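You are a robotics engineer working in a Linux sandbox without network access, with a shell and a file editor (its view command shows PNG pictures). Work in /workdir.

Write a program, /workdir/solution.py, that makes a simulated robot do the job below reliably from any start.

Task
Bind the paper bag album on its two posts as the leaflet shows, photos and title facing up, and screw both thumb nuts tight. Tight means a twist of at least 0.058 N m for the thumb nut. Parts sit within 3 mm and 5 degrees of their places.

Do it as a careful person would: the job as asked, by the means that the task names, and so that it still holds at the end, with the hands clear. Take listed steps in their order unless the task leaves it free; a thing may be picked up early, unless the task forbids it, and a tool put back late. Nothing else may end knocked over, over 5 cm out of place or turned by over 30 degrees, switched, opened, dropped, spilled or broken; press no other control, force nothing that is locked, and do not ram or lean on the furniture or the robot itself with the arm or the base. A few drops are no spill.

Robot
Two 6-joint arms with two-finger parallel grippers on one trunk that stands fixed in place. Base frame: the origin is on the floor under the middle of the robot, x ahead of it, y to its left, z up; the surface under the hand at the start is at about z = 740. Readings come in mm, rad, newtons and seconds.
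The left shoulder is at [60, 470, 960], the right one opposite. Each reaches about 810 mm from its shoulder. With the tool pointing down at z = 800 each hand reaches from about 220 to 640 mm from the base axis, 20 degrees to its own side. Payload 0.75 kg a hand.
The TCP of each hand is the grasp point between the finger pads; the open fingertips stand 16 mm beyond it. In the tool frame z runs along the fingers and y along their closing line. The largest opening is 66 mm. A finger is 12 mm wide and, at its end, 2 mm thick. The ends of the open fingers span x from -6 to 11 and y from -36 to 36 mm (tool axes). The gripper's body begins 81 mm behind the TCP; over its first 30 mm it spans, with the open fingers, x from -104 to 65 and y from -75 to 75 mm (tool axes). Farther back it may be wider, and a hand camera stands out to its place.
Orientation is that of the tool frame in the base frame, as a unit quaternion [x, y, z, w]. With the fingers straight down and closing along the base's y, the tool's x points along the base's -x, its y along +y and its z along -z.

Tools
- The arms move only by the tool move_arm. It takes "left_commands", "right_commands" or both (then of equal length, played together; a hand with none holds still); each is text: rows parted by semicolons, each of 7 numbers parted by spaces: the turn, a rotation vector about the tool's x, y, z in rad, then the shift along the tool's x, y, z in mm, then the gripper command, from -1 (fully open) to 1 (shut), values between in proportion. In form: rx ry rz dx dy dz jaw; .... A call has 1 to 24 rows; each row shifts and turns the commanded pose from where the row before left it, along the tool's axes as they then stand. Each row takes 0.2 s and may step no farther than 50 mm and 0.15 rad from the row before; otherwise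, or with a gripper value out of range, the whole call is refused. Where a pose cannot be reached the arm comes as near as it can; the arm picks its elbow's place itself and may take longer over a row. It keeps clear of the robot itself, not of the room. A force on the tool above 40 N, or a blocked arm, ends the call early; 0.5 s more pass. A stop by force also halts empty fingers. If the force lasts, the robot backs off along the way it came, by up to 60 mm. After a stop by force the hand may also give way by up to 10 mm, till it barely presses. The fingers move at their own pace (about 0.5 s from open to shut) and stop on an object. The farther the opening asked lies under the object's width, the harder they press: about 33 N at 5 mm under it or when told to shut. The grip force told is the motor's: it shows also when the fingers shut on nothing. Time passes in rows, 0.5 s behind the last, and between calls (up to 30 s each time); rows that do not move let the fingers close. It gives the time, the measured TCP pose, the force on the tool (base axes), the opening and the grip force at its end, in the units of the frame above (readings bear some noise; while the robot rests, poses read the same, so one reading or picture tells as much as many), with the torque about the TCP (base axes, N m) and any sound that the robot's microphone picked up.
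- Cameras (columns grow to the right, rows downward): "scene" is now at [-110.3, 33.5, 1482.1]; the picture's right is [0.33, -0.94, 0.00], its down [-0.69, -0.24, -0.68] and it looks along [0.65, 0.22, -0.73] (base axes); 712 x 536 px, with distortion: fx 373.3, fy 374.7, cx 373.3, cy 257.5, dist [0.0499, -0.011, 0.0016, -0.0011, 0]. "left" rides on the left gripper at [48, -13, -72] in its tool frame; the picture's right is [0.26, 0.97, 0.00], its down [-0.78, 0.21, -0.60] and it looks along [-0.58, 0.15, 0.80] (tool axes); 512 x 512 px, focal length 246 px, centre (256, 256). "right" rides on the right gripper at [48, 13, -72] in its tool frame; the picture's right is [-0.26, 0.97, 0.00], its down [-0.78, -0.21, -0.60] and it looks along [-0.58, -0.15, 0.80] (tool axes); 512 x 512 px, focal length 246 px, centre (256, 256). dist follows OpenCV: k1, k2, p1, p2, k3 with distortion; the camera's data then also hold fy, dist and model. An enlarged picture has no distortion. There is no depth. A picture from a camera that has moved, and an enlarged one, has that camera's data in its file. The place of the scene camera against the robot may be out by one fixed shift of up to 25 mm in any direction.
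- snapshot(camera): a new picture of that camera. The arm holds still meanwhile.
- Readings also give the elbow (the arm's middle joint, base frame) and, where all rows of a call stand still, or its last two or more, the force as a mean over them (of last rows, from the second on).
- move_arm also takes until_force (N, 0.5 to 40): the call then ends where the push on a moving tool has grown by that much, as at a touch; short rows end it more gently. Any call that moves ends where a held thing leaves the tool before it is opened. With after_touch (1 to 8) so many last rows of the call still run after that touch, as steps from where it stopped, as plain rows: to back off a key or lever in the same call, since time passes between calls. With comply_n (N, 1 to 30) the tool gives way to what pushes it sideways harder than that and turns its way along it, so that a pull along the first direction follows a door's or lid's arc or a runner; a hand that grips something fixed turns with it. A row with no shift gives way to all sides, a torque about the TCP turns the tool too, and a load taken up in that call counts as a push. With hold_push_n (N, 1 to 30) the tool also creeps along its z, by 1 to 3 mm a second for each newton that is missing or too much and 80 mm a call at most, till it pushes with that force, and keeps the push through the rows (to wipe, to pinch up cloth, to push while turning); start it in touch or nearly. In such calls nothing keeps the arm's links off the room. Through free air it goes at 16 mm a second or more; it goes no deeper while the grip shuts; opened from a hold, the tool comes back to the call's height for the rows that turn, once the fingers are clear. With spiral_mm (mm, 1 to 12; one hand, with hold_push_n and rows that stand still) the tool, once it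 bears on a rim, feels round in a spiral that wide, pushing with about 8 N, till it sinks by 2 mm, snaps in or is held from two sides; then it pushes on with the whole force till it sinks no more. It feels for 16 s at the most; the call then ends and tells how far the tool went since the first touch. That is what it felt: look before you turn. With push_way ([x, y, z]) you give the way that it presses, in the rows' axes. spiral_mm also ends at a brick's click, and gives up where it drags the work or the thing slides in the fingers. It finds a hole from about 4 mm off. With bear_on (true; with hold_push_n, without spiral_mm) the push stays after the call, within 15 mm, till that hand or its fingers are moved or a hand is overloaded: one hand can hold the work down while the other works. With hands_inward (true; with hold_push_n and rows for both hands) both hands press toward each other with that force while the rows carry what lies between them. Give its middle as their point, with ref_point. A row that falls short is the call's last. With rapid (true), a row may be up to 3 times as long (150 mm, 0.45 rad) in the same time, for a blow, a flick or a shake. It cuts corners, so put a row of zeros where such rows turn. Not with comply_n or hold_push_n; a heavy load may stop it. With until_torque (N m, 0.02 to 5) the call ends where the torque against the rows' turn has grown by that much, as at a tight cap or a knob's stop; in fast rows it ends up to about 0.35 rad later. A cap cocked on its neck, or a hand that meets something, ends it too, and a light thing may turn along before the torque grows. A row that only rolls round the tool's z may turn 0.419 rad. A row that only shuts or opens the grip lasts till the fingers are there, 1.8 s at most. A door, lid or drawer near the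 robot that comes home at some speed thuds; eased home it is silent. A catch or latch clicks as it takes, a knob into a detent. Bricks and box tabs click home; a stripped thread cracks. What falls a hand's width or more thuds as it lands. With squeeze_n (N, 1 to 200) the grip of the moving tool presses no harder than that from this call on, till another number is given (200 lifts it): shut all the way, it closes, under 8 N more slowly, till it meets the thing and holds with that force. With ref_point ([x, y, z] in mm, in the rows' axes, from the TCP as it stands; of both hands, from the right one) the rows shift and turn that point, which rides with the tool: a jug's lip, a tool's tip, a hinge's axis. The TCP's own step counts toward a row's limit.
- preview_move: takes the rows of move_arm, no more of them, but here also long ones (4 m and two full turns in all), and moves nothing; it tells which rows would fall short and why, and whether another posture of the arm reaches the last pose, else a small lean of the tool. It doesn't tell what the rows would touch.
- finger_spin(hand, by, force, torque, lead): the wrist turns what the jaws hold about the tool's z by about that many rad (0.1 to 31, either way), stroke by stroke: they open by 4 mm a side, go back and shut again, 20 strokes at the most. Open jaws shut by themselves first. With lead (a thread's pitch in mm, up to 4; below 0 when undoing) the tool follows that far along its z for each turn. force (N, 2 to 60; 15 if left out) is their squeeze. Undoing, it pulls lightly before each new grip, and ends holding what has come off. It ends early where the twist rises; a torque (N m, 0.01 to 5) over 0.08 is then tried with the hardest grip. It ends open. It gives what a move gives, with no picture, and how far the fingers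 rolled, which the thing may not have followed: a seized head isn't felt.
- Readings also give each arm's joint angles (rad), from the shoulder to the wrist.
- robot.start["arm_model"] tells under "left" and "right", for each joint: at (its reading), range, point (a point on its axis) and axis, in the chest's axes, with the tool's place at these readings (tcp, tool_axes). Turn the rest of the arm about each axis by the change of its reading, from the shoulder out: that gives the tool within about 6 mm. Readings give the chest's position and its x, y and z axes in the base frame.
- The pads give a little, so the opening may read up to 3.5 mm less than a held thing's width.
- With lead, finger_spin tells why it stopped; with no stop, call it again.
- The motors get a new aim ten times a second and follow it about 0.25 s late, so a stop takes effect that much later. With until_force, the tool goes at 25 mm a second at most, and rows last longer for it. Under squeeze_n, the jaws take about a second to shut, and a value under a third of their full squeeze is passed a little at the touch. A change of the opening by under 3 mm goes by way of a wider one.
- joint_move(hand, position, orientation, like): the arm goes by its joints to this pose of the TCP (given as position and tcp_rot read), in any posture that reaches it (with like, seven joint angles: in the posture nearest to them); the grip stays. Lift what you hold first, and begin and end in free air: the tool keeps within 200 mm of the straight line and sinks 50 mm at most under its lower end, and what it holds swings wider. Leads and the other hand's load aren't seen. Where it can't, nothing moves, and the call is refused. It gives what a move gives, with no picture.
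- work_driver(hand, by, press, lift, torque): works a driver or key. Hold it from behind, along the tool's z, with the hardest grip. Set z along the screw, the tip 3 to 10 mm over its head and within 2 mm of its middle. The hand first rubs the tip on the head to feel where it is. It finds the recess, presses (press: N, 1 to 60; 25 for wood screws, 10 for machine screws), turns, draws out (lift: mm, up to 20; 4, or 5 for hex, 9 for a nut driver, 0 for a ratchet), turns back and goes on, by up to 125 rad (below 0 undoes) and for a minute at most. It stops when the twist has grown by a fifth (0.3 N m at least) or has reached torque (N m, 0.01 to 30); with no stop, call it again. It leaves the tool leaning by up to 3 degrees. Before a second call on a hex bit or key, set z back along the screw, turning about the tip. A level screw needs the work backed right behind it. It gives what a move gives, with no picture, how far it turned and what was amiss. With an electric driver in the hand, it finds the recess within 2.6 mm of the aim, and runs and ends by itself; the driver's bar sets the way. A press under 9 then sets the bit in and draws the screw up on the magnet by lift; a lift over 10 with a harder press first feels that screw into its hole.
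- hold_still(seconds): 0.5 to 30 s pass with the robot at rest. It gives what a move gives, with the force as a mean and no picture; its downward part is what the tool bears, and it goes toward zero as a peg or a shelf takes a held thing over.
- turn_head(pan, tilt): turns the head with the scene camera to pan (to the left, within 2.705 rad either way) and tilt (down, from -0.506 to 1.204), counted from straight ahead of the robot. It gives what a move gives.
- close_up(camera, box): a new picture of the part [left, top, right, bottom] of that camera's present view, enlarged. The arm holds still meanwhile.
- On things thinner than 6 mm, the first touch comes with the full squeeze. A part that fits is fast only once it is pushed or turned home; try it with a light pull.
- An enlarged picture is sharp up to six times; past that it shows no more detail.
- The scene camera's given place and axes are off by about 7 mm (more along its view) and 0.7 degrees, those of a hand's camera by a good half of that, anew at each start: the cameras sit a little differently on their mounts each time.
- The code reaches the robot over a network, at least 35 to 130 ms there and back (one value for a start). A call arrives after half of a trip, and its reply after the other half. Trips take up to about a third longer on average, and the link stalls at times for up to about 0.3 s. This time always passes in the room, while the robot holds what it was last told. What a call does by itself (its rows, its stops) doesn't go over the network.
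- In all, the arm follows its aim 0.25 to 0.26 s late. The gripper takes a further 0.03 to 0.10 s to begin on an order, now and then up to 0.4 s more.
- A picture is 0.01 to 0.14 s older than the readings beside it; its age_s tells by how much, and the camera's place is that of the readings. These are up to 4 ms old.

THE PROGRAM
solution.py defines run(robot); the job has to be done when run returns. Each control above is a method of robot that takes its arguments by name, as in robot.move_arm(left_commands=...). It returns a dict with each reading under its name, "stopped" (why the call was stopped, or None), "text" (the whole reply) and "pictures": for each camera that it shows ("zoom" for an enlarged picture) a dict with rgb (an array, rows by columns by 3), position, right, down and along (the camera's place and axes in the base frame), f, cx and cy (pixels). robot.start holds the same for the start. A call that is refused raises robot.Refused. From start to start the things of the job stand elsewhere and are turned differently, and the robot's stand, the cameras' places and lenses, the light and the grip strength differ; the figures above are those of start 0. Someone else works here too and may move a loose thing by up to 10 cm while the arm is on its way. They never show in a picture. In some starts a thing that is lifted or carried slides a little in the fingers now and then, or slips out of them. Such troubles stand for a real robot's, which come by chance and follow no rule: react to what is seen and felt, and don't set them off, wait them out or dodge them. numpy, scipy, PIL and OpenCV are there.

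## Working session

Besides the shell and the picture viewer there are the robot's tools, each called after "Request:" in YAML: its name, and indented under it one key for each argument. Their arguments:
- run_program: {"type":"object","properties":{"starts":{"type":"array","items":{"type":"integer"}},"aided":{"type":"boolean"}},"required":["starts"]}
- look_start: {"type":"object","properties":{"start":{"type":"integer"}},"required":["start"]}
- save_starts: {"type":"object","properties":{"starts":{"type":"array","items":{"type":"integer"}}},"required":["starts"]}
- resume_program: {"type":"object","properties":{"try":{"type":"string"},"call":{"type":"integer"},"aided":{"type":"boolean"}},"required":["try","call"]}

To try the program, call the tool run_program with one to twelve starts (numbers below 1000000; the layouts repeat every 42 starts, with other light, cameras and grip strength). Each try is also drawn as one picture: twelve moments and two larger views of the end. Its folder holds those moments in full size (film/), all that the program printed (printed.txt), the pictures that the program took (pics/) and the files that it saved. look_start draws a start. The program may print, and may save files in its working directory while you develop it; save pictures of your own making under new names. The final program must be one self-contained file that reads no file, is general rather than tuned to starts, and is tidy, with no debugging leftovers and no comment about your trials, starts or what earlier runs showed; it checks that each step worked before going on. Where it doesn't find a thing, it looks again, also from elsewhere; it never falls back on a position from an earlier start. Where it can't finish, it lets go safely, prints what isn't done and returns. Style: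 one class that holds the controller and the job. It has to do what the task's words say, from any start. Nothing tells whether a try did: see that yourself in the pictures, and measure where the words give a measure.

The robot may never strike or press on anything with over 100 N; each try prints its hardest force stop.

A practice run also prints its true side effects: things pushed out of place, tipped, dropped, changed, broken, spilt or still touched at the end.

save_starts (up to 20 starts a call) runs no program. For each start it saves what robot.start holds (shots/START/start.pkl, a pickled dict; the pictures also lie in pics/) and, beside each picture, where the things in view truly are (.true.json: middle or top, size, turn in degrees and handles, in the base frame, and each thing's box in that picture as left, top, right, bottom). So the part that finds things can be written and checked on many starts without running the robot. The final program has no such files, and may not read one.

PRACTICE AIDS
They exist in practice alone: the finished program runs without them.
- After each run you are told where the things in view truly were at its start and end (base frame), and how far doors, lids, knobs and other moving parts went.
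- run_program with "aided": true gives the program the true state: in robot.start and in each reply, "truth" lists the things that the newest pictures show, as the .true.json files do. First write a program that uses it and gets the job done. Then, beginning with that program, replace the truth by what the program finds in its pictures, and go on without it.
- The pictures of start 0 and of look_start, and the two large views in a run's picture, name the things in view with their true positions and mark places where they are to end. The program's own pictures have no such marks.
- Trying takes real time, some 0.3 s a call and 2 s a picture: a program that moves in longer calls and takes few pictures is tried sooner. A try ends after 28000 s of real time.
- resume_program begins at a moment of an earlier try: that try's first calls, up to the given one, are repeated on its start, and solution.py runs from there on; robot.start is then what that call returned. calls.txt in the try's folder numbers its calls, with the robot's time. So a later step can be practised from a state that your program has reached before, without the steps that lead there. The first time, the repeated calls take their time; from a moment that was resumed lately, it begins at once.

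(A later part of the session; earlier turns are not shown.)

```bash
cd /workdir; sed -n 521,1040p solution.py
```

```text
        return changed(arm.camera, p=p, R=R)

    def look(self, arm):
        """A picture of the hand's camera, with the arm's model corrected by the grid in it."""
        view = self.view_of(self.call('snapshot', camera=arm.name)['pictures'][arm.name], arm.name)
        view.p, view.R = self.camera_pose(arm)
        view.fixed = self.fix_arm(arm, view)
        view.p, view.R = self.camera_pose(arm)
        view.mat_tint = arm.camera.mat_tint
        return view

    def zoom(self, arm, points, margin):
        """An enlarged picture of these points, with so many mm round them."""
        whole = self.eye(arm)
        p, R = whole.p, whole.R
        pixels = project(whole, points).reshape(-1, 2)
        half = np.ptp(pixels, axis=0).max() / 2 + margin * whole.f / ((np.asarray(points) - p) @ R[:, 2]).min()
        half = np.clip(half, 43, 255)
        middle = np.clip((pixels.min(0) + pixels.max(0)) / 2, half, 512 - half)
        box = np.round(np.r_[middle - half, middle + half]).astype(int).tolist()
        view = self.view_of(self.call('close_up', camera=arm.name, box=box)['pictures']['zoom'], arm.name)
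        return changed(view, p=p, R=R, mat_tint=arm.camera.mat_tint)

    def fit_arm(self, arm):
        """Fits the arm's model to its looks at the grid and at its own fingertips; the last look counts most."""
        q, p, R, noises = [np.array([vars(look)[key] for look in arm.looks]) for key in ('q', 'p', 'R', 'noise')]
        for _ in range(7):
            states = np.repeat((arm.state + NUDGES)[:, None], len(q), 1)
            states[:, :-1, NEARBY] -= arm.state[NEARBY]
            places, frames = self.camera_pose(arm, q, states)
            misses = np.concatenate([p - places, turn_of(R @ frames.swapaxes(-1, -2))], -1)
            slope, noise = (misses[0] - misses[1:]).transpose(1, 2, 0) / 1e-3, noises.copy()
            noise[:-1] += slope[:-1, :, NEARBY] @ slope[:-1, :, NEARBY].swapaxes(-1, -2)
            slope[:-1, :, NEARBY] = 0
            whiten = np.linalg.inv(np.linalg.cholesky(noise))
            miss, slope = apply(whiten, misses[0]), whiten @ slope
            trust = np.r_[(1 + norm(miss[:-1]) ** 2 / 20) ** -0.5, 1]
            miss = np.r_[(arm.usual - arm.state) / SPREAD, (miss * trust[:, None]).ravel()]
            slope = np.vstack([np.eye(26), *slope * trust[:, None, None]])
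            if arm.tips is not None:
                misses = np.array([arm.tips - self.fingertips(arm, state) for state in arm.state + NUDGES]) / 1.2
                miss, slope = np.r_[miss, misses[0].ravel()], np.vstack([slope, (misses[0] - misses[1:]).reshape(26, -1).T / 1e-3])
            arm.doubt = np.linalg.inv(slope.T @ slope)
            arm.state = arm.state + SPREAD * (arm.doubt @ slope.T @ miss)
        arm.misfit = miss @ miss - 20 * np.log(trust ** 2).sum() - 20 * (1 - trust ** 2).sum()

    def fix_arm(self, arm, view):
        """Corrects the arm's model by where the grid shows its camera to be."""
        q, doubt = self.joints(arm), arm.doubt.copy()
        doubt[NEARBY, NEARBY] += np.eye(6)
        places, frames = self.camera_pose(arm, q, arm.state + NUDGES)
        slope = np.hstack([places[1:] - places[0], turn_of(frames[1:] @ frames[0].T)]).T / 1e-3
        spread = np.sqrt(np.diag(slope @ doubt @ slope.T))
        found = self.locate(view, min(3 * spread[3:].max() + 0.005, 0.14), min(3 * spread[2] + 1, 25))
        if found is None or spread[:2].max() > 3.5 and not self.count_squares(found) and spread[:2].max() > 5:
            return False
        noise = np.linalg.inv(found.weight + 1e-6 * np.eye(6)) * 2 + np.diag([0.15 ** 2] * 3 + [0.0006 ** 2] * 3)
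        before, looks = vars(arm).copy(), arm.looks.copy()
        if len(looks) > 15:
            del looks[np.argmin([norm(look.q - q) for look in looks])]
        for _ in range(1 + (found.score > 30 and found.share > 0.75)):
            arm.looks = looks + [SimpleNamespace(q=q, p=found.p, R=found.R, noise=noise)]
            self.fit_arm(arm)
            if arm.misfit < before['misfit'] + 60:
                if found.score > arm.best_score:
                    arm.camera.mat_tint, arm.best_score = found.mat_tint, found.score
                return True
            # A clear look that fits none of the others shows that the board has been shifted.
            vars(arm).update(before)
            swing = about(Z, turn_of(found.R @ view.R.T)[2])
            looks = [changed(look, p=np.r_[found.p[:2], view.p[2]] + swing @ (look.p - view.p), R=swing @ look.R) for look in looks]
        return False

    def slide_camera(self, view, shifts):
        """Of these level shifts of a camera, the one by which the board and what is fixed on it fit its
        picture best, and whether it does so clearly."""
        edges = [rectangle(*np.outer(BOARD, [-1, 1]), MAT, 12), rectangle(*NEST, 803, 6), rectangle(*ALBUM, 807, 6)]
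        edges += [rectangle((x - 4, x + 4), RAIL_ENDS, 768, 12) for x in RAILS]
        for x in SLOTS:
            edges.append(rectangle((x - 11, x + 11), (RACK - 63, RACK + 63), 777, 8))
            edges += [stroke([side, RACK + 55, 880], end, 8) for side in (x - 3, x + 3)
                      for end in ([side, RACK - 55, 880], [side, RACK + 55, 785])]
        edges = np.vstack(edges)
        fits = np.concatenate([self.support(view, edges[:, 0] - some[:, None], edges[:, 1]).mean(1)
                               for some in np.array_split(shifts, len(shifts) // 500 + 1)])
        best = fits.argmax()
        second = fits[norm(shifts - shifts[best]) > 20].max()
        return shifts[best], fits[best] - second > 0.2 * (fits[best] - np.median(fits))

    def count_squares(self, view):
        """Shifts a located camera by whole squares of the grid to its true place; tells whether that is clear."""
        shift, clear = self.slide_camera(shrunk(view, 2), lattice(range(-3, 4), range(-3, 4), [0]) * PITCH)
        view.p = view.p + shift * clear
        return clear

    @staticmethod
    def mat_layers(view):
        """The picture's log brightness, and where it shows the bare mat."""
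        soft = cv2.GaussianBlur(view.rgb.astype(np.float32), (0, 0), 2.0)
        logs = np.log(soft + 8)
        tint = logs[..., [0, 2]] - logs[..., 1:2]
        spots = lattice(np.arange(-160, 161, 5), np.arange(-170, 341, 5), [MAT])
        spots = spots[in_view(view, spots) & (abs(spots[:, :2] - [40, 0]) > [75, 80]).any(1)]
        u, v = np.round(project(view, spots)).astype(int).T
        likely = (soft[v, u, 1] > 45) & (tint[v, u, 0] < 0.3) & (tint[v, u, 1] > -0.55)
        if likely.sum() < 12:
            return None
        tints = tint[v[likely], u[likely]]
        tints = tints[::max(1, len(tints) // 400)]
        alike = (abs(tints[:, None] - tints) < [0.02, 0.035]).all(-1)
        view.mat_tint = tints[alike[alike.sum(1).argmax()]].mean(0)
        grey = np.log(view.rgb.astype(np.float32).mean(-1) + 12)
        smooth, square = cv2.GaussianBlur(grey, (0, 0), 1.2), np.ones((7, 7), np.uint8)
        mat = (abs(tint - view.mat_tint) < [0.065, 0.1]).all(-1) & (soft[..., 1] > 30)
        mat &= cv2.dilate(smooth, square) - cv2.erode(smooth, square) < 0.25
        mat[:2] = mat[-2:] = mat[:, :2] = mat[:, -2:] = False
        return grey, cv2.erode(mat.astype(np.uint8), square[:3, :3])

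    @staticmethod
    def grid_marks(view, layers, slack, band):
        """Pixels on the grid's lines, with the axis that each line fixes and its clearness."""
        step = 0.5
        spots = lattice(*[np.arange(-half - slack, half + slack + 1, 5) for half in BOARD], [MAT])
        spots = spots[in_view(view, spots) & (norm(spots - view.p) < 3.5 * (view.p[2] - MAT))]
        if len(spots) < 20:
            return None
        corner, size = spots.min(0), np.ptp(spots, axis=0)[:2] / step + 1
        grain = np.median((spots - view.p) @ view.R[:, 2]) / view.f
        grey = layers[0] if grain > 0.4 else cv2.GaussianBlur(layers[0], (0, 0), 0.2 / grain)
        grey = flatten(view, grey, corner, step * X, step * Y, size)
        mat = flatten(view, layers[1], corner, step * X, step * Y, size, cv2.INTER_NEAREST)
        mat = cv2.erode(mat, np.ones((5, 5), np.uint8)).astype(np.float32)
        taps = np.arange(-7, 8) / 1.8
        ridge = (1 - taps ** 2) * np.exp(-taps ** 2 / 2)
        ridge -= ridge.mean()
        ridge /= abs(ridge).sum() / 2
        marks, rows = [], int(band / step)
        for axis, (image, mask) in enumerate([(grey, mat), (grey.T, mat.T)]):
            bands = len(image) // rows
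            if bands < 1:
                return None
            lines = cv2.filter2D(image, -1, ridge[None].astype(np.float32)) * mask
            lines, mask = [layer[:bands * rows].reshape(bands, rows, -1) for layer in (lines, mask)]
            cover = np.maximum(mask.sum(1), 1)
            profile, middle = lines.sum(1) / cover, (mask * np.arange(rows)[:, None]).sum(1) / cover
            good = cv2.erode((cover > 0.6 * rows).astype(np.uint8), np.ones((1, 3), np.uint8)) > 0
            if good.sum() < 50:
                return None
            noise = 1.48 * np.median(abs(profile[good])) + 5e-4
            peak = good & (profile >= cv2.dilate(profile, np.ones((1, 21), np.uint8))) & (profile > 1.8 * noise)
            peak[:, [0, -1]] = False
            i, j = np.nonzero(peak)
            left, top, right = profile[i, j - 1], profile[i, j], profile[i, j + 1]
            points = np.zeros((len(i), 3))
            points[:, axis] = j + 0.5 * (left - right) / np.minimum(left + right - 2 * top, -1e-9)
            points[:, 1 - axis] = i * rows + middle[i, j]
            marks.append(np.c_[project(view, corner + points * step), np.full(len(i), axis),
                               np.minimum(top / noise / 6, 1)])
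        marks = np.vstack(marks)
        return (marks[:, :2], marks[:, 2].astype(int), marks[:, 3]) if len(marks) >= 15 else None

    @staticmethod
    def fit_grid(view, marks, scales, prior, spread):
        """Moves the camera till the marks lie on the grid's lines."""
        pixels, axis, clear = marks
        each, view = np.arange(len(axis)), changed(view)
        hold = np.diag(np.repeat(spread, 3) ** -2.0)
        for scale in scales:
            points = at_height(view, pixels, MAT)
            way = points - view.p
            line = np.round((points[each, axis] - GRID[axis]) / PITCH)
            miss = points[each, axis] - GRID[axis] - line * PITCH - STRAY[axis, np.clip(line + 20, 0, 40).astype(int)]
            shift = np.eye(3)[axis]
            shift[:, 2] = -way[each, axis] / way[:, 2]
            slope = np.hstack([shift, np.cross(way, shift)])
            noise = np.hypot(0.12, 0.2 * norm(shift) * (way @ view.R[:, 2]) / view.f / clear)
            weighted = slope.T / (1 + (miss / np.maximum(scale, 2.5 * noise)) ** 2) ** 2 / noise ** 2
            view.weight = weighted @ slope
            drift = np.r_[view.p - prior.p, turn_of(view.R @ prior.R.T)]
            step = -np.linalg.solve(view.weight + hold, weighted @ miss + hold @ drift)
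            view.p, view.R = view.p + step[:3], turn(step[3:]) @ view.R
        view.score = clear @ np.exp(-(miss / 0.7) ** 2)
        view.share = view.score / clear.sum()
        return view

    def locate(self, view, angle, height):
        """The camera's pose as the grid shows it, but for whole squares; None if the grid isn't seen."""
        layers = self.mat_layers(view)
        marks = layers and self.grid_marks(view, layers, 30 if angle > 0.03 else 5, 12)
        if marks is None:
            return None
        pixels, axis, clear = marks
        some = np.sort(np.argsort(-clear, kind='stable')[:len(clear) * 3 // 4])[::max(1, len(clear) // 260)]
        turns = lattice(*[np.linspace(-angle, angle, 2 * int(angle / 0.023) + 3)] * 3)
        turns = turn(turns[norm(turns) <= 1.3 * angle])
        ways = np.einsum('rij,nj->rni', turns, rays(view, pixels[some]))
        spans = -ways[:, np.arange(len(some)), axis[some]] / np.minimum(ways[..., 2], -1e-3)
        above = view.p[2] - MAT
        heights = above + np.linspace(-height, height, 2 * int(height / above / 0.015) + 3)
        phase = (2 * np.pi / PITCH * heights).astype(np.float32)[:, None, None] * spans.astype(np.float32)
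        votes = (np.eye(2)[axis[some]] * clear[some, None]).astype(np.float32)
        waves = np.cos(phase) @ votes + 1j * (np.sin(phase) @ votes)
        fits = []
        for rank in np.argsort(-abs(waves).sum(-1).ravel())[:4]:
            i, j = np.unravel_index(rank, waves.shape[:2])
            shift = (GRID - np.angle(waves[i, j]) * PITCH / 2 / np.pi - view.p[:2] + PITCH / 2) % PITCH - PITCH / 2
            guess = changed(view, p=np.r_[view.p[:2] + shift, MAT + heights[i]], R=turns[j] @ view.R)
            fits.append(self.fit_grid(guess, marks, (3, 2, 2, 1.5, 1, 0.7), guess, (10, 0.1)))
        best = max(fits, key=lambda fit: fit.score)
        best.p[:2] -= np.round((best.p - view.p)[:2] / PITCH) * PITCH
        marks = self.grid_marks(best, layers, -2, 16)
        if marks is None:
            return None
        best = self.fit_grid(best, marks, (1, 0.7, 0.5, 0.4, 0.4), best, (10, 0.1))
        best.mat = layers[1]
        return best if best.score > 10 and best.share > 0.55 else None

    # ------------------------------------------------------------ free ways

    @staticmethod
    def finger_points(opening):
        side = [[x, opening / 2 + y, z] for z, *ends in FINGER for x in ends[:2] for y in ends[2:]]
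        return np.array([side, np.array(side) * [1, -1, 1]])

    def hand_points(self, arm, opening):
        """Points on the hand and its load in the tool's frame, the room that each needs, and its extra room to the other arm."""
        fingers = self.finger_points(opening).reshape(-1, 3)
        body = [lattice(*[np.linspace(low, high, int((high - low) / 32) + 2) for low, high in part.reshape(3, 2)])
                for part in BODY]
        load = np.zeros((0, 3)) if arm.held is None else arm.held.middle + corners(arm.held.kind) @ arm.held.axes.T
        points = np.vstack([fingers, *body, load])
        own = np.arange(len(points)) < len(points) - len(load)
        return points, own * self.caution * np.clip(-0.05 * points[:, 2], 0, 6), np.where(own, 20, 4)

    def obstacles(self, without=()):
        boxes = {**self.things, **{name: bounds(thing) for name, thing in self.loose.items()}}
        return [value for name, value in boxes.items() if name not in without]

    def other(self, arm):
        return self.right if arm is self.left else self.left

    def shoulder(self, arm):
        return (arm.shoulder - arm.state[ORIGIN]) @ about(Z, arm.state[YAW])

    def arm_spheres(self, arm, q):
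        """Middles and radii of spheres round an arm's links."""
        elbow, wrist, _, _ = self.links(arm, q)
        middles = [elbow + share * (self.shoulder(arm) - elbow) for share in (0.5, 0.25, 0)]
        middles += [elbow + share * (wrist - elbow) for share in np.linspace(0.15, 1, 7)]
        return np.stack(middles, -2), np.array([55] * 3 + [45] * 7)
< truncated lines 251-270 >
...G / 2 if opening is None else opening
        hand, room, apart = self.hand_points(arm, opening)
        tcp, axes = self.pose(arm, q[valid])
        hand, bracket = tcp[:, None] + hand @ axes.transpose(0, 2, 1), hand[:, 0] < -60
        middles, radii = self.arm_spheres(arm, q[valid])
        points, room, apart = np.concatenate([hand, middles], 1), np.r_[room, radii], np.r_[apart, 0 * radii + 20]
        mounts = [box(self.shoulder(each) * [1, 1, 0], half) for each in self.arms for half in MOUNT]
        free = [distances(points, self.obstacles(without)) - room, distances(hand, mounts) - 10,
                self.room_to_mate(mate, self.joints(mate) if mate_at is None else mate_at, points) - room - apart]
        if 'stand' in self.things:
            free.append(distances(hand[:, bracket], self.things['stand']) - 21)
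        if arm.held is not None:
            free += [norm(hand - middles[:, i, None]) - 60 for i in range(3)]
        rims = np.vstack([np.zeros(3)] + [rim(thing) for name, thing in self.things.items()
                                          if name not in without and thing[3:5].max() < 80 and thing[2] + thing[5] > 800])
        rims = rims[((rims > hand.min((0, 1)) - 30) & (rims < hand.max((0, 1)) + 30)).all(1)]
        roots = [[-24, 20, *np.sort([side * (opening / 2 + 4), side * (opening / 2 + 27)]), -76, -40] for side in (-1, 1)]
        free.append(distances((rims - tcp[:, None]) @ axes, boxes_of([*BODY, *roots])) - 3 * self.caution)
        spare[valid] = np.hstack(free).min(1)
        return spare

    @staticmethod
    def between(*postures):
        return np.vstack([np.linspace(a, b, int(abs(b - a).max() / 0.03) + 2)[1:]
                          for a, b in zip(postures, postures[1:])])

    def route(self, arm, goal):
        """Joint readings along a free way to this posture, or None."""
        ends = np.clip([self.joints(arm), goal], JOINT_LOW + 0.002, JOINT_HIGH - 0.002)
        spare, places = self.clearance(arm, ends), self.pose(arm, ends)[0]
        slack = np.minimum(spare - 1, 0.6 * spare)

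        def advance(a, b):
            """The postures from a toward b, as far as they are free."""
            path = self.between(a, b)
            needed = np.minimum(slack + 0.12 * norm(self.pose(arm, path)[0][:, None] - places), 15).min(1)
            free = np.cumprod(self.clearance(arm, path) > needed)
            return path[:free.sum()], free.all()

        chance, scale = self.chance, np.array([1, 1, 1, 0.4, 0.4, 0.3])
        trees, order = [[[ends[0]]], [[ends[1]]]], None
        for attempt in range(1000):
            side = attempt % 2
            tcp, axes = self.pose(arm, trees[side][chance.integers(len(trees[side]))][-1])
            if attempt == 0:
                target = ends[0]
            elif attempt % 8 in (3, 4):
                target = trees[side][-1][-1] - 0.4 * chance.random() * np.eye(6)[1]
            elif attempt % 4 < 2 or attempt < 8:
                shifts = chance.random((16, 2)) @ [70 * Z, -60 * axes[:, 2]] + chance.normal(0, min(attempt, 40), (16, 3))
                targets = self.solve(arm, tcp + shifts * chance.uniform(0.3, 1), axes + np.zeros((16, 1, 1)))
                target = targets[np.minimum(self.clearance(arm, targets), 20).argmax()]
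            else:
                target = ends[0] + chance.random() * (ends[1] - ends[0]) + chance.normal(-0.3 * np.eye(6)[1], 0.2 / scale)
            reached = []
            for tree in (trees[side], trees[1 - side]):
                branch = min(tree, key=lambda way: norm((way[-1] - target) * scale))
                path, whole = advance(branch[-1], target)
                if len(path) < 3 and not whole:
                    break
                target = target if whole else path[-2]
                tree.append(branch + [target])
                reached.append(whole)
            if reached[1:] == [True]:
                order = trees[0][-1] + trees[1][-1][-2::-1]
                break
        if order is None:
            return None
        short = [0]
        while short[-1] < len(order) - 1:
            short.append(next((i for i in range(len(order) - 1, short[-1] + 1, -1)
                               if advance(order[short[-1]], order[i])[1]), short[-1] + 1))
        return self.between(*[order[i] for i in short])

    def travel(self, arm, goal, pace=1.0):
        """Goes to a posture by a free way."""
        if arm.calls > 25:
            self.take_up(arm)
        path = self.route(arm, goal)
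        if path is None:
            raise Trouble('no free way for the %s arm' % arm.name)
        if not self.follow(arm, path, pace):
            raise Trouble('the %s arm was stopped on its way' % arm.name)

    def park(self, arm):
        if abs(self.joints(arm) - PARKED).max() > 0.08:
            self.travel(arm, PARKED)

    def unhidden(self, arm, pixels, opening):
        """Which pixels of a hand's picture are neither off its edge nor on its fingers."""
        mask = np.zeros((512, 512), np.uint8)
        camera = changed(arm.camera, p=arm.camera.p + arm.state[SEAT])
        for finger in self.finger_points(opening):
            cv2.fillConvexPoly(mask, cv2.convexHull(np.round(project(camera, finger[:-4])).astype(np.int32)), 1)
        mask[[0, -1]] = mask[:, [0, -1]] = 1
        room = cv2.distanceTransform(1 - mask, cv2.DIST_L2, 3)
        u, v = np.moveaxis(np.clip(pixels, 0, 511).astype(int), -1, 0)
        return room[v, u]

    def viewpoint(self, arm, points, distance, toward=Z, leeway=0.6, without=()):
        """A posture from which the hand's camera sees these points, from about the given side."""
        points = np.asarray(points, float)
        middle, chance, count = points.mean(0), self.chance, 6000
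        side = unit(toward + chance.normal(0, leeway / 2, (count, 3)) * chance.random((count, 1)))
        span = distance * chance.uniform(0.95, 1.4, count)
        sight = unit(rays(arm.camera, chance.uniform([150, 60], [362, 360], (count, 2))))
        axes = frame(-side, chance.normal(size=(count, 3))) @ frame(sight, Y).transpose(0, 2, 1)
        eye = middle + side * span[:, None]
        q = self.solve(arm, eye - axes @ (arm.camera.p + arm.state[SEAT]), axes)
        local = (points - eye[:, None]) @ axes @ arm.camera.R
        room = self.unhidden(arm, local[..., :2] / np.maximum(local[..., 2:], 1) * arm.camera.f + arm.camera.c,
                             (1 - arm.jaw) * OPENING / 2).min(1)
        cost = (4 * norm(side - toward) / leeway + 3 * span / distance - np.minimum(room, 40) / 20
                + 0.4 * norm((q - self.joints(arm)) * [1, 1, 1, 0.5, 0.5, 0.5]))
        good = np.nonzero((room > 12) & ((q > JOINT_LOW + 0.1) & (q < JOINT_HIGH - 0.1)).all(1))[0]
        good = good[np.argsort(cost[good])][:300]
        lines = points[:, None] + np.linspace(0.08, 1, 30)[:, None] * (eye[good, None, None] - points[:, None])
        open_view = distances(lines, self.obstacles(without)) > 0
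        good = good[open_view.all((1, 2)) & (self.clearance(arm, q[good]) > 15)]
        return q[good[0]] if len(good) else None

    def calibrate(self, arm):
        """Looks at the mat from a few sides, to learn how the arm truly stands."""
        spot = np.array([-70, 150, MAT] if arm is self.left else [-60, -115, MAT])
        views = []
        self.set_jaws(arm, OPENING, 1)
        for x, y, distance, aside in ((0, 0, 260, 0), (-0.5, 0, 180, 0), (0, 0.5, 180, 0), (0, 0.3, 320, 80),
                                      (-0.4, 0.4, 240, 60), (0.2, 0, 200, 110), (-0.3, 0, 330, 30)):
            posture = self.viewpoint(arm, [spot + aside * arm.side * Y], distance if arm.looks else max(distance, 260),
                                     unit(np.array([x, -y * arm.side, 1])), 0.7)
            if posture is not None:
                self.travel(arm, posture)
                views.append(self.look(arm))
            if len(arm.looks) > 2 and len(views) > 2:
                self.see_fingers(arm, views)
            if len(arm.looks) > 3 and arm.tips is not None:
                return
        if len(arm.looks) < 2:
            raise Trouble('the %s camera did not see the mat' % arm.name)

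    # ------------------------------------------------------ matching outlines

    @staticmethod
    def edges(view, blur=1.2):
        """For each pixel, how clearly an edge runs through it and which way it faces."""
        if view.edges is None:
            logs = np.log(cv2.GaussianBlur(view.rgb.astype(np.float32), (0, 0), blur) + 25)
            dx, dy = cv2.Sobel(logs, -1, 1, 0) / 8, cv2.Sobel(logs, -1, 0, 1) / 8
            xx, xy, yy = (dx * dx).sum(-1), (dx * dy).sum(-1), (dy * dy).sum(-1)
            size = np.sqrt(xx + yy) + 1e-6
            clear = size / (size + 3 * np.median(size) + 0.01) * size / cv2.dilate(size, np.ones((3, 3), np.uint8))
            view.edges = np.dstack([xx - yy, 2 * xy]) * (clear / size ** 2)[..., None]
        return view.edges

    def match(self, view, outline, reach):
        """How well an outline fits the picture when shifted by up to so many pixels each way."""
        edges = np.pad(self.edges(view), ((2 * reach + 1,) * 2,) * 2 + ((0, 0),))
        pixels = project(view, outline[:, 0])
        along = project(view, outline[:, 0] + 0.1 * outline[:, 1]) - pixels
        facing = 2 * np.arctan2(along[:, 0], -along[:, 1])
        score, size = np.zeros((2 * reach + 1,) * 2, np.float32), np.array(view.rgb.shape[1::-1])
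        for (u, v), angle in zip(np.round(np.clip(pixels, -reach - 1, size + reach)).astype(int) + reach + 1, facing):
            patch = edges[v:v + 2 * reach + 1, u:u + 2 * reach + 1]
            score += np.maximum(patch[..., 0] * np.cos(angle) + patch[..., 1] * np.sin(angle), 0)
        return cv2.GaussianBlur(score / len(outline), (0, 0), 0.8)

    def sightings(self, view, outline, middle, reach, count=6):
        """The pixels where an outline's middle may be, within so many mm, and how well each fits."""
        reach = int(reach * view.f / ((middle - view.p) @ view.R[:, 2])) + 2
        score = self.match(view, outline, reach)
        peak = score >= cv2.dilate(score, np.ones((5, 5), np.uint8))
        peak[[0, -1]] = peak[:, [0, -1]] = False
        v, u = np.nonzero(peak)
        best = np.argsort(-score[v, u])[:count]
        v, u = v[best], u[best]
        top = score[v, u]
        fine = [0.5 * (low - high) / np.minimum(low + high - 2 * top, -1e-6)
                for low, high in ((score[v, u - 1], score[v, u + 1]), (score[v - 1, u], score[v + 1, u]))]
        return project(view, middle) + np.c_[u + fine[0], v + fine[1]] - reach, top

    @staticmethod
    def post_outline(view, tip, length):
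        toward = unit((view.p - tip) * [1, 1, 0] + 1e-6)
        side = POST * np.cross(Z, toward)
        rim = ring(tip - Z, POST, count=20)
        slope = norm((view.p - tip)[:2]) / (view.p - tip)[2]
        count = int(np.clip(slope * min(length, 14) * 2, 1, 14))
        parts = [ring(tip, 1.45, count=10), rim[((rim[:, 0] - tip) @ toward < 0.3) | (slope < 0.25)]]
        return np.vstack(parts + [stroke(tip + out - 1.5 * Z, tip + out - min(length, 14) * Z, count)
                                  for out in (side, -side)])

    def see_posts(self, view, reach=3.0):
        """The tips of both posts as this picture shows them, and how well they fit."""
        found = []
        for tip in self.posts:
            pixels, fit = self.sightings(view, self.post_outline(view, tip, TIPS - self.top), tip, reach)
            found.append((at_height(view, pixels, TIPS), fit))
        (first, fit_first), (second, fit_second) = found
        apart = second - first[:, None]
        fit = (fit_first[:, None] + fit_second) / 2 * np.exp(-((norm(apart) - SPAN) / 1.2) ** 2 - (apart[..., 1] / 4) ** 2)
        i, j = np.unravel_index(fit.argmax(), fit.shape)
        return np.array([first[i], second[j]]), fit[i, j]

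    @staticmethod
    def material(view, hole, axes):
        """Whether the picture shows a page, the cover or a strip beside a hole."""
        beside = hole + lattice([-14, -10, -7, 7, 10, 14], [-3, 0, 3], [0]) @ axes.T
        tints = cv2.remap(tint_of(view), project(view, beside[None]).astype(np.float32), None, cv2.INTER_LINEAR)[0]
        kinds = np.where(tints[:, 1] < -0.3, 'page', np.where(tints[:, 0] > 0.17, 'cover', 'strip'))
        return max(('page', 'cover', 'strip'), key=lambda kind: (kinds == kind).sum())

    def see_holes(self, view, thing, pivot, spread, reach):
        """The pose of a sheet or strip by its two holes, and how well they fit.

        The spread tells how far it may be shifted along its own axes and turned about them at the pivot.
        """
        def moved(change):
            axes = thing.axes @ turn(change[..., 3:])
            middle = pivot + change[..., :3] @ thing.axes.T + axes @ ((thing.middle - pivot) @ thing.axes)
            return changed(thing, middle=middle, axes=axes)

        def slopes(change):
            pixels = project(view, holes(moved(change + np.vstack([np.zeros(6), np.diag(spread) * 1e-3])))).reshape(7, 4)
            return pixels[0], (pixels[1:] - pixels[0]).T / 1e-3

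        (first, fit_first), (second, fit_second) = [self.sightings(view, ring(hole, HOLE, thing.axes), hole, reach, 12)
                                                    for hole in holes(thing)]
        i, j = lattice(range(len(first)), range(len(second))).astype(int).T
        seen, noise = np.c_[first[i], second[j]], (0.2 * view.f / norm(thing.middle - view.p)) ** 2 * np.eye(4)
        pixels, slope = slopes(np.zeros(6))
        odd = (np.linalg.solve(slope @ slope.T + 4 * noise, (seen - pixels).T).T * (seen - pixels)).sum(1)
        fit, found = np.sqrt(fit_first[i] * fit_second[j]) * np.exp(-odd / 60), [(thing, 0.0)]
        wanted = 'strip' if thing.kind == 'strip' else 'cover' if self.drawn == 4 else 'page'
        for pair in np.argsort(-fit)[:8]:
            change = np.zeros(6)
            for _ in range(3):
                pixels, slope = slopes(change)
                miss = seen[pair] - pixels + slope @ (change / spread)
                change = spread * (slope.T @ np.linalg.solve(slope @ slope.T + noise, miss))
            pose = moved(change)
            if wanted in [self.material(view, hole, pose.axes) for hole in holes(pose)]:
                found.append((pose, np.sqrt(fit[pair] * self.spine_fit(view, pose))))
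        return max(found, key=lambda each: each[1])

    def spine_fit(self, view, thing):
        """How clearly the straight edges that run beside the holes of a sheet or a strip are seen."""
        def best(gaps):
            points = thing.middle + lattice(gaps, np.arange(-48, 49, 4), [2])[:, [1, 0, 2]] @ thing.axes.T
            points = points.reshape(len(gaps), -1, 3)
            seen = in_view(view, points, 3)
            return ((self.support(view, points, thing.axes[:, 0]) * seen).sum(1) / np.maximum(seen.sum(1), 8)).max()
```

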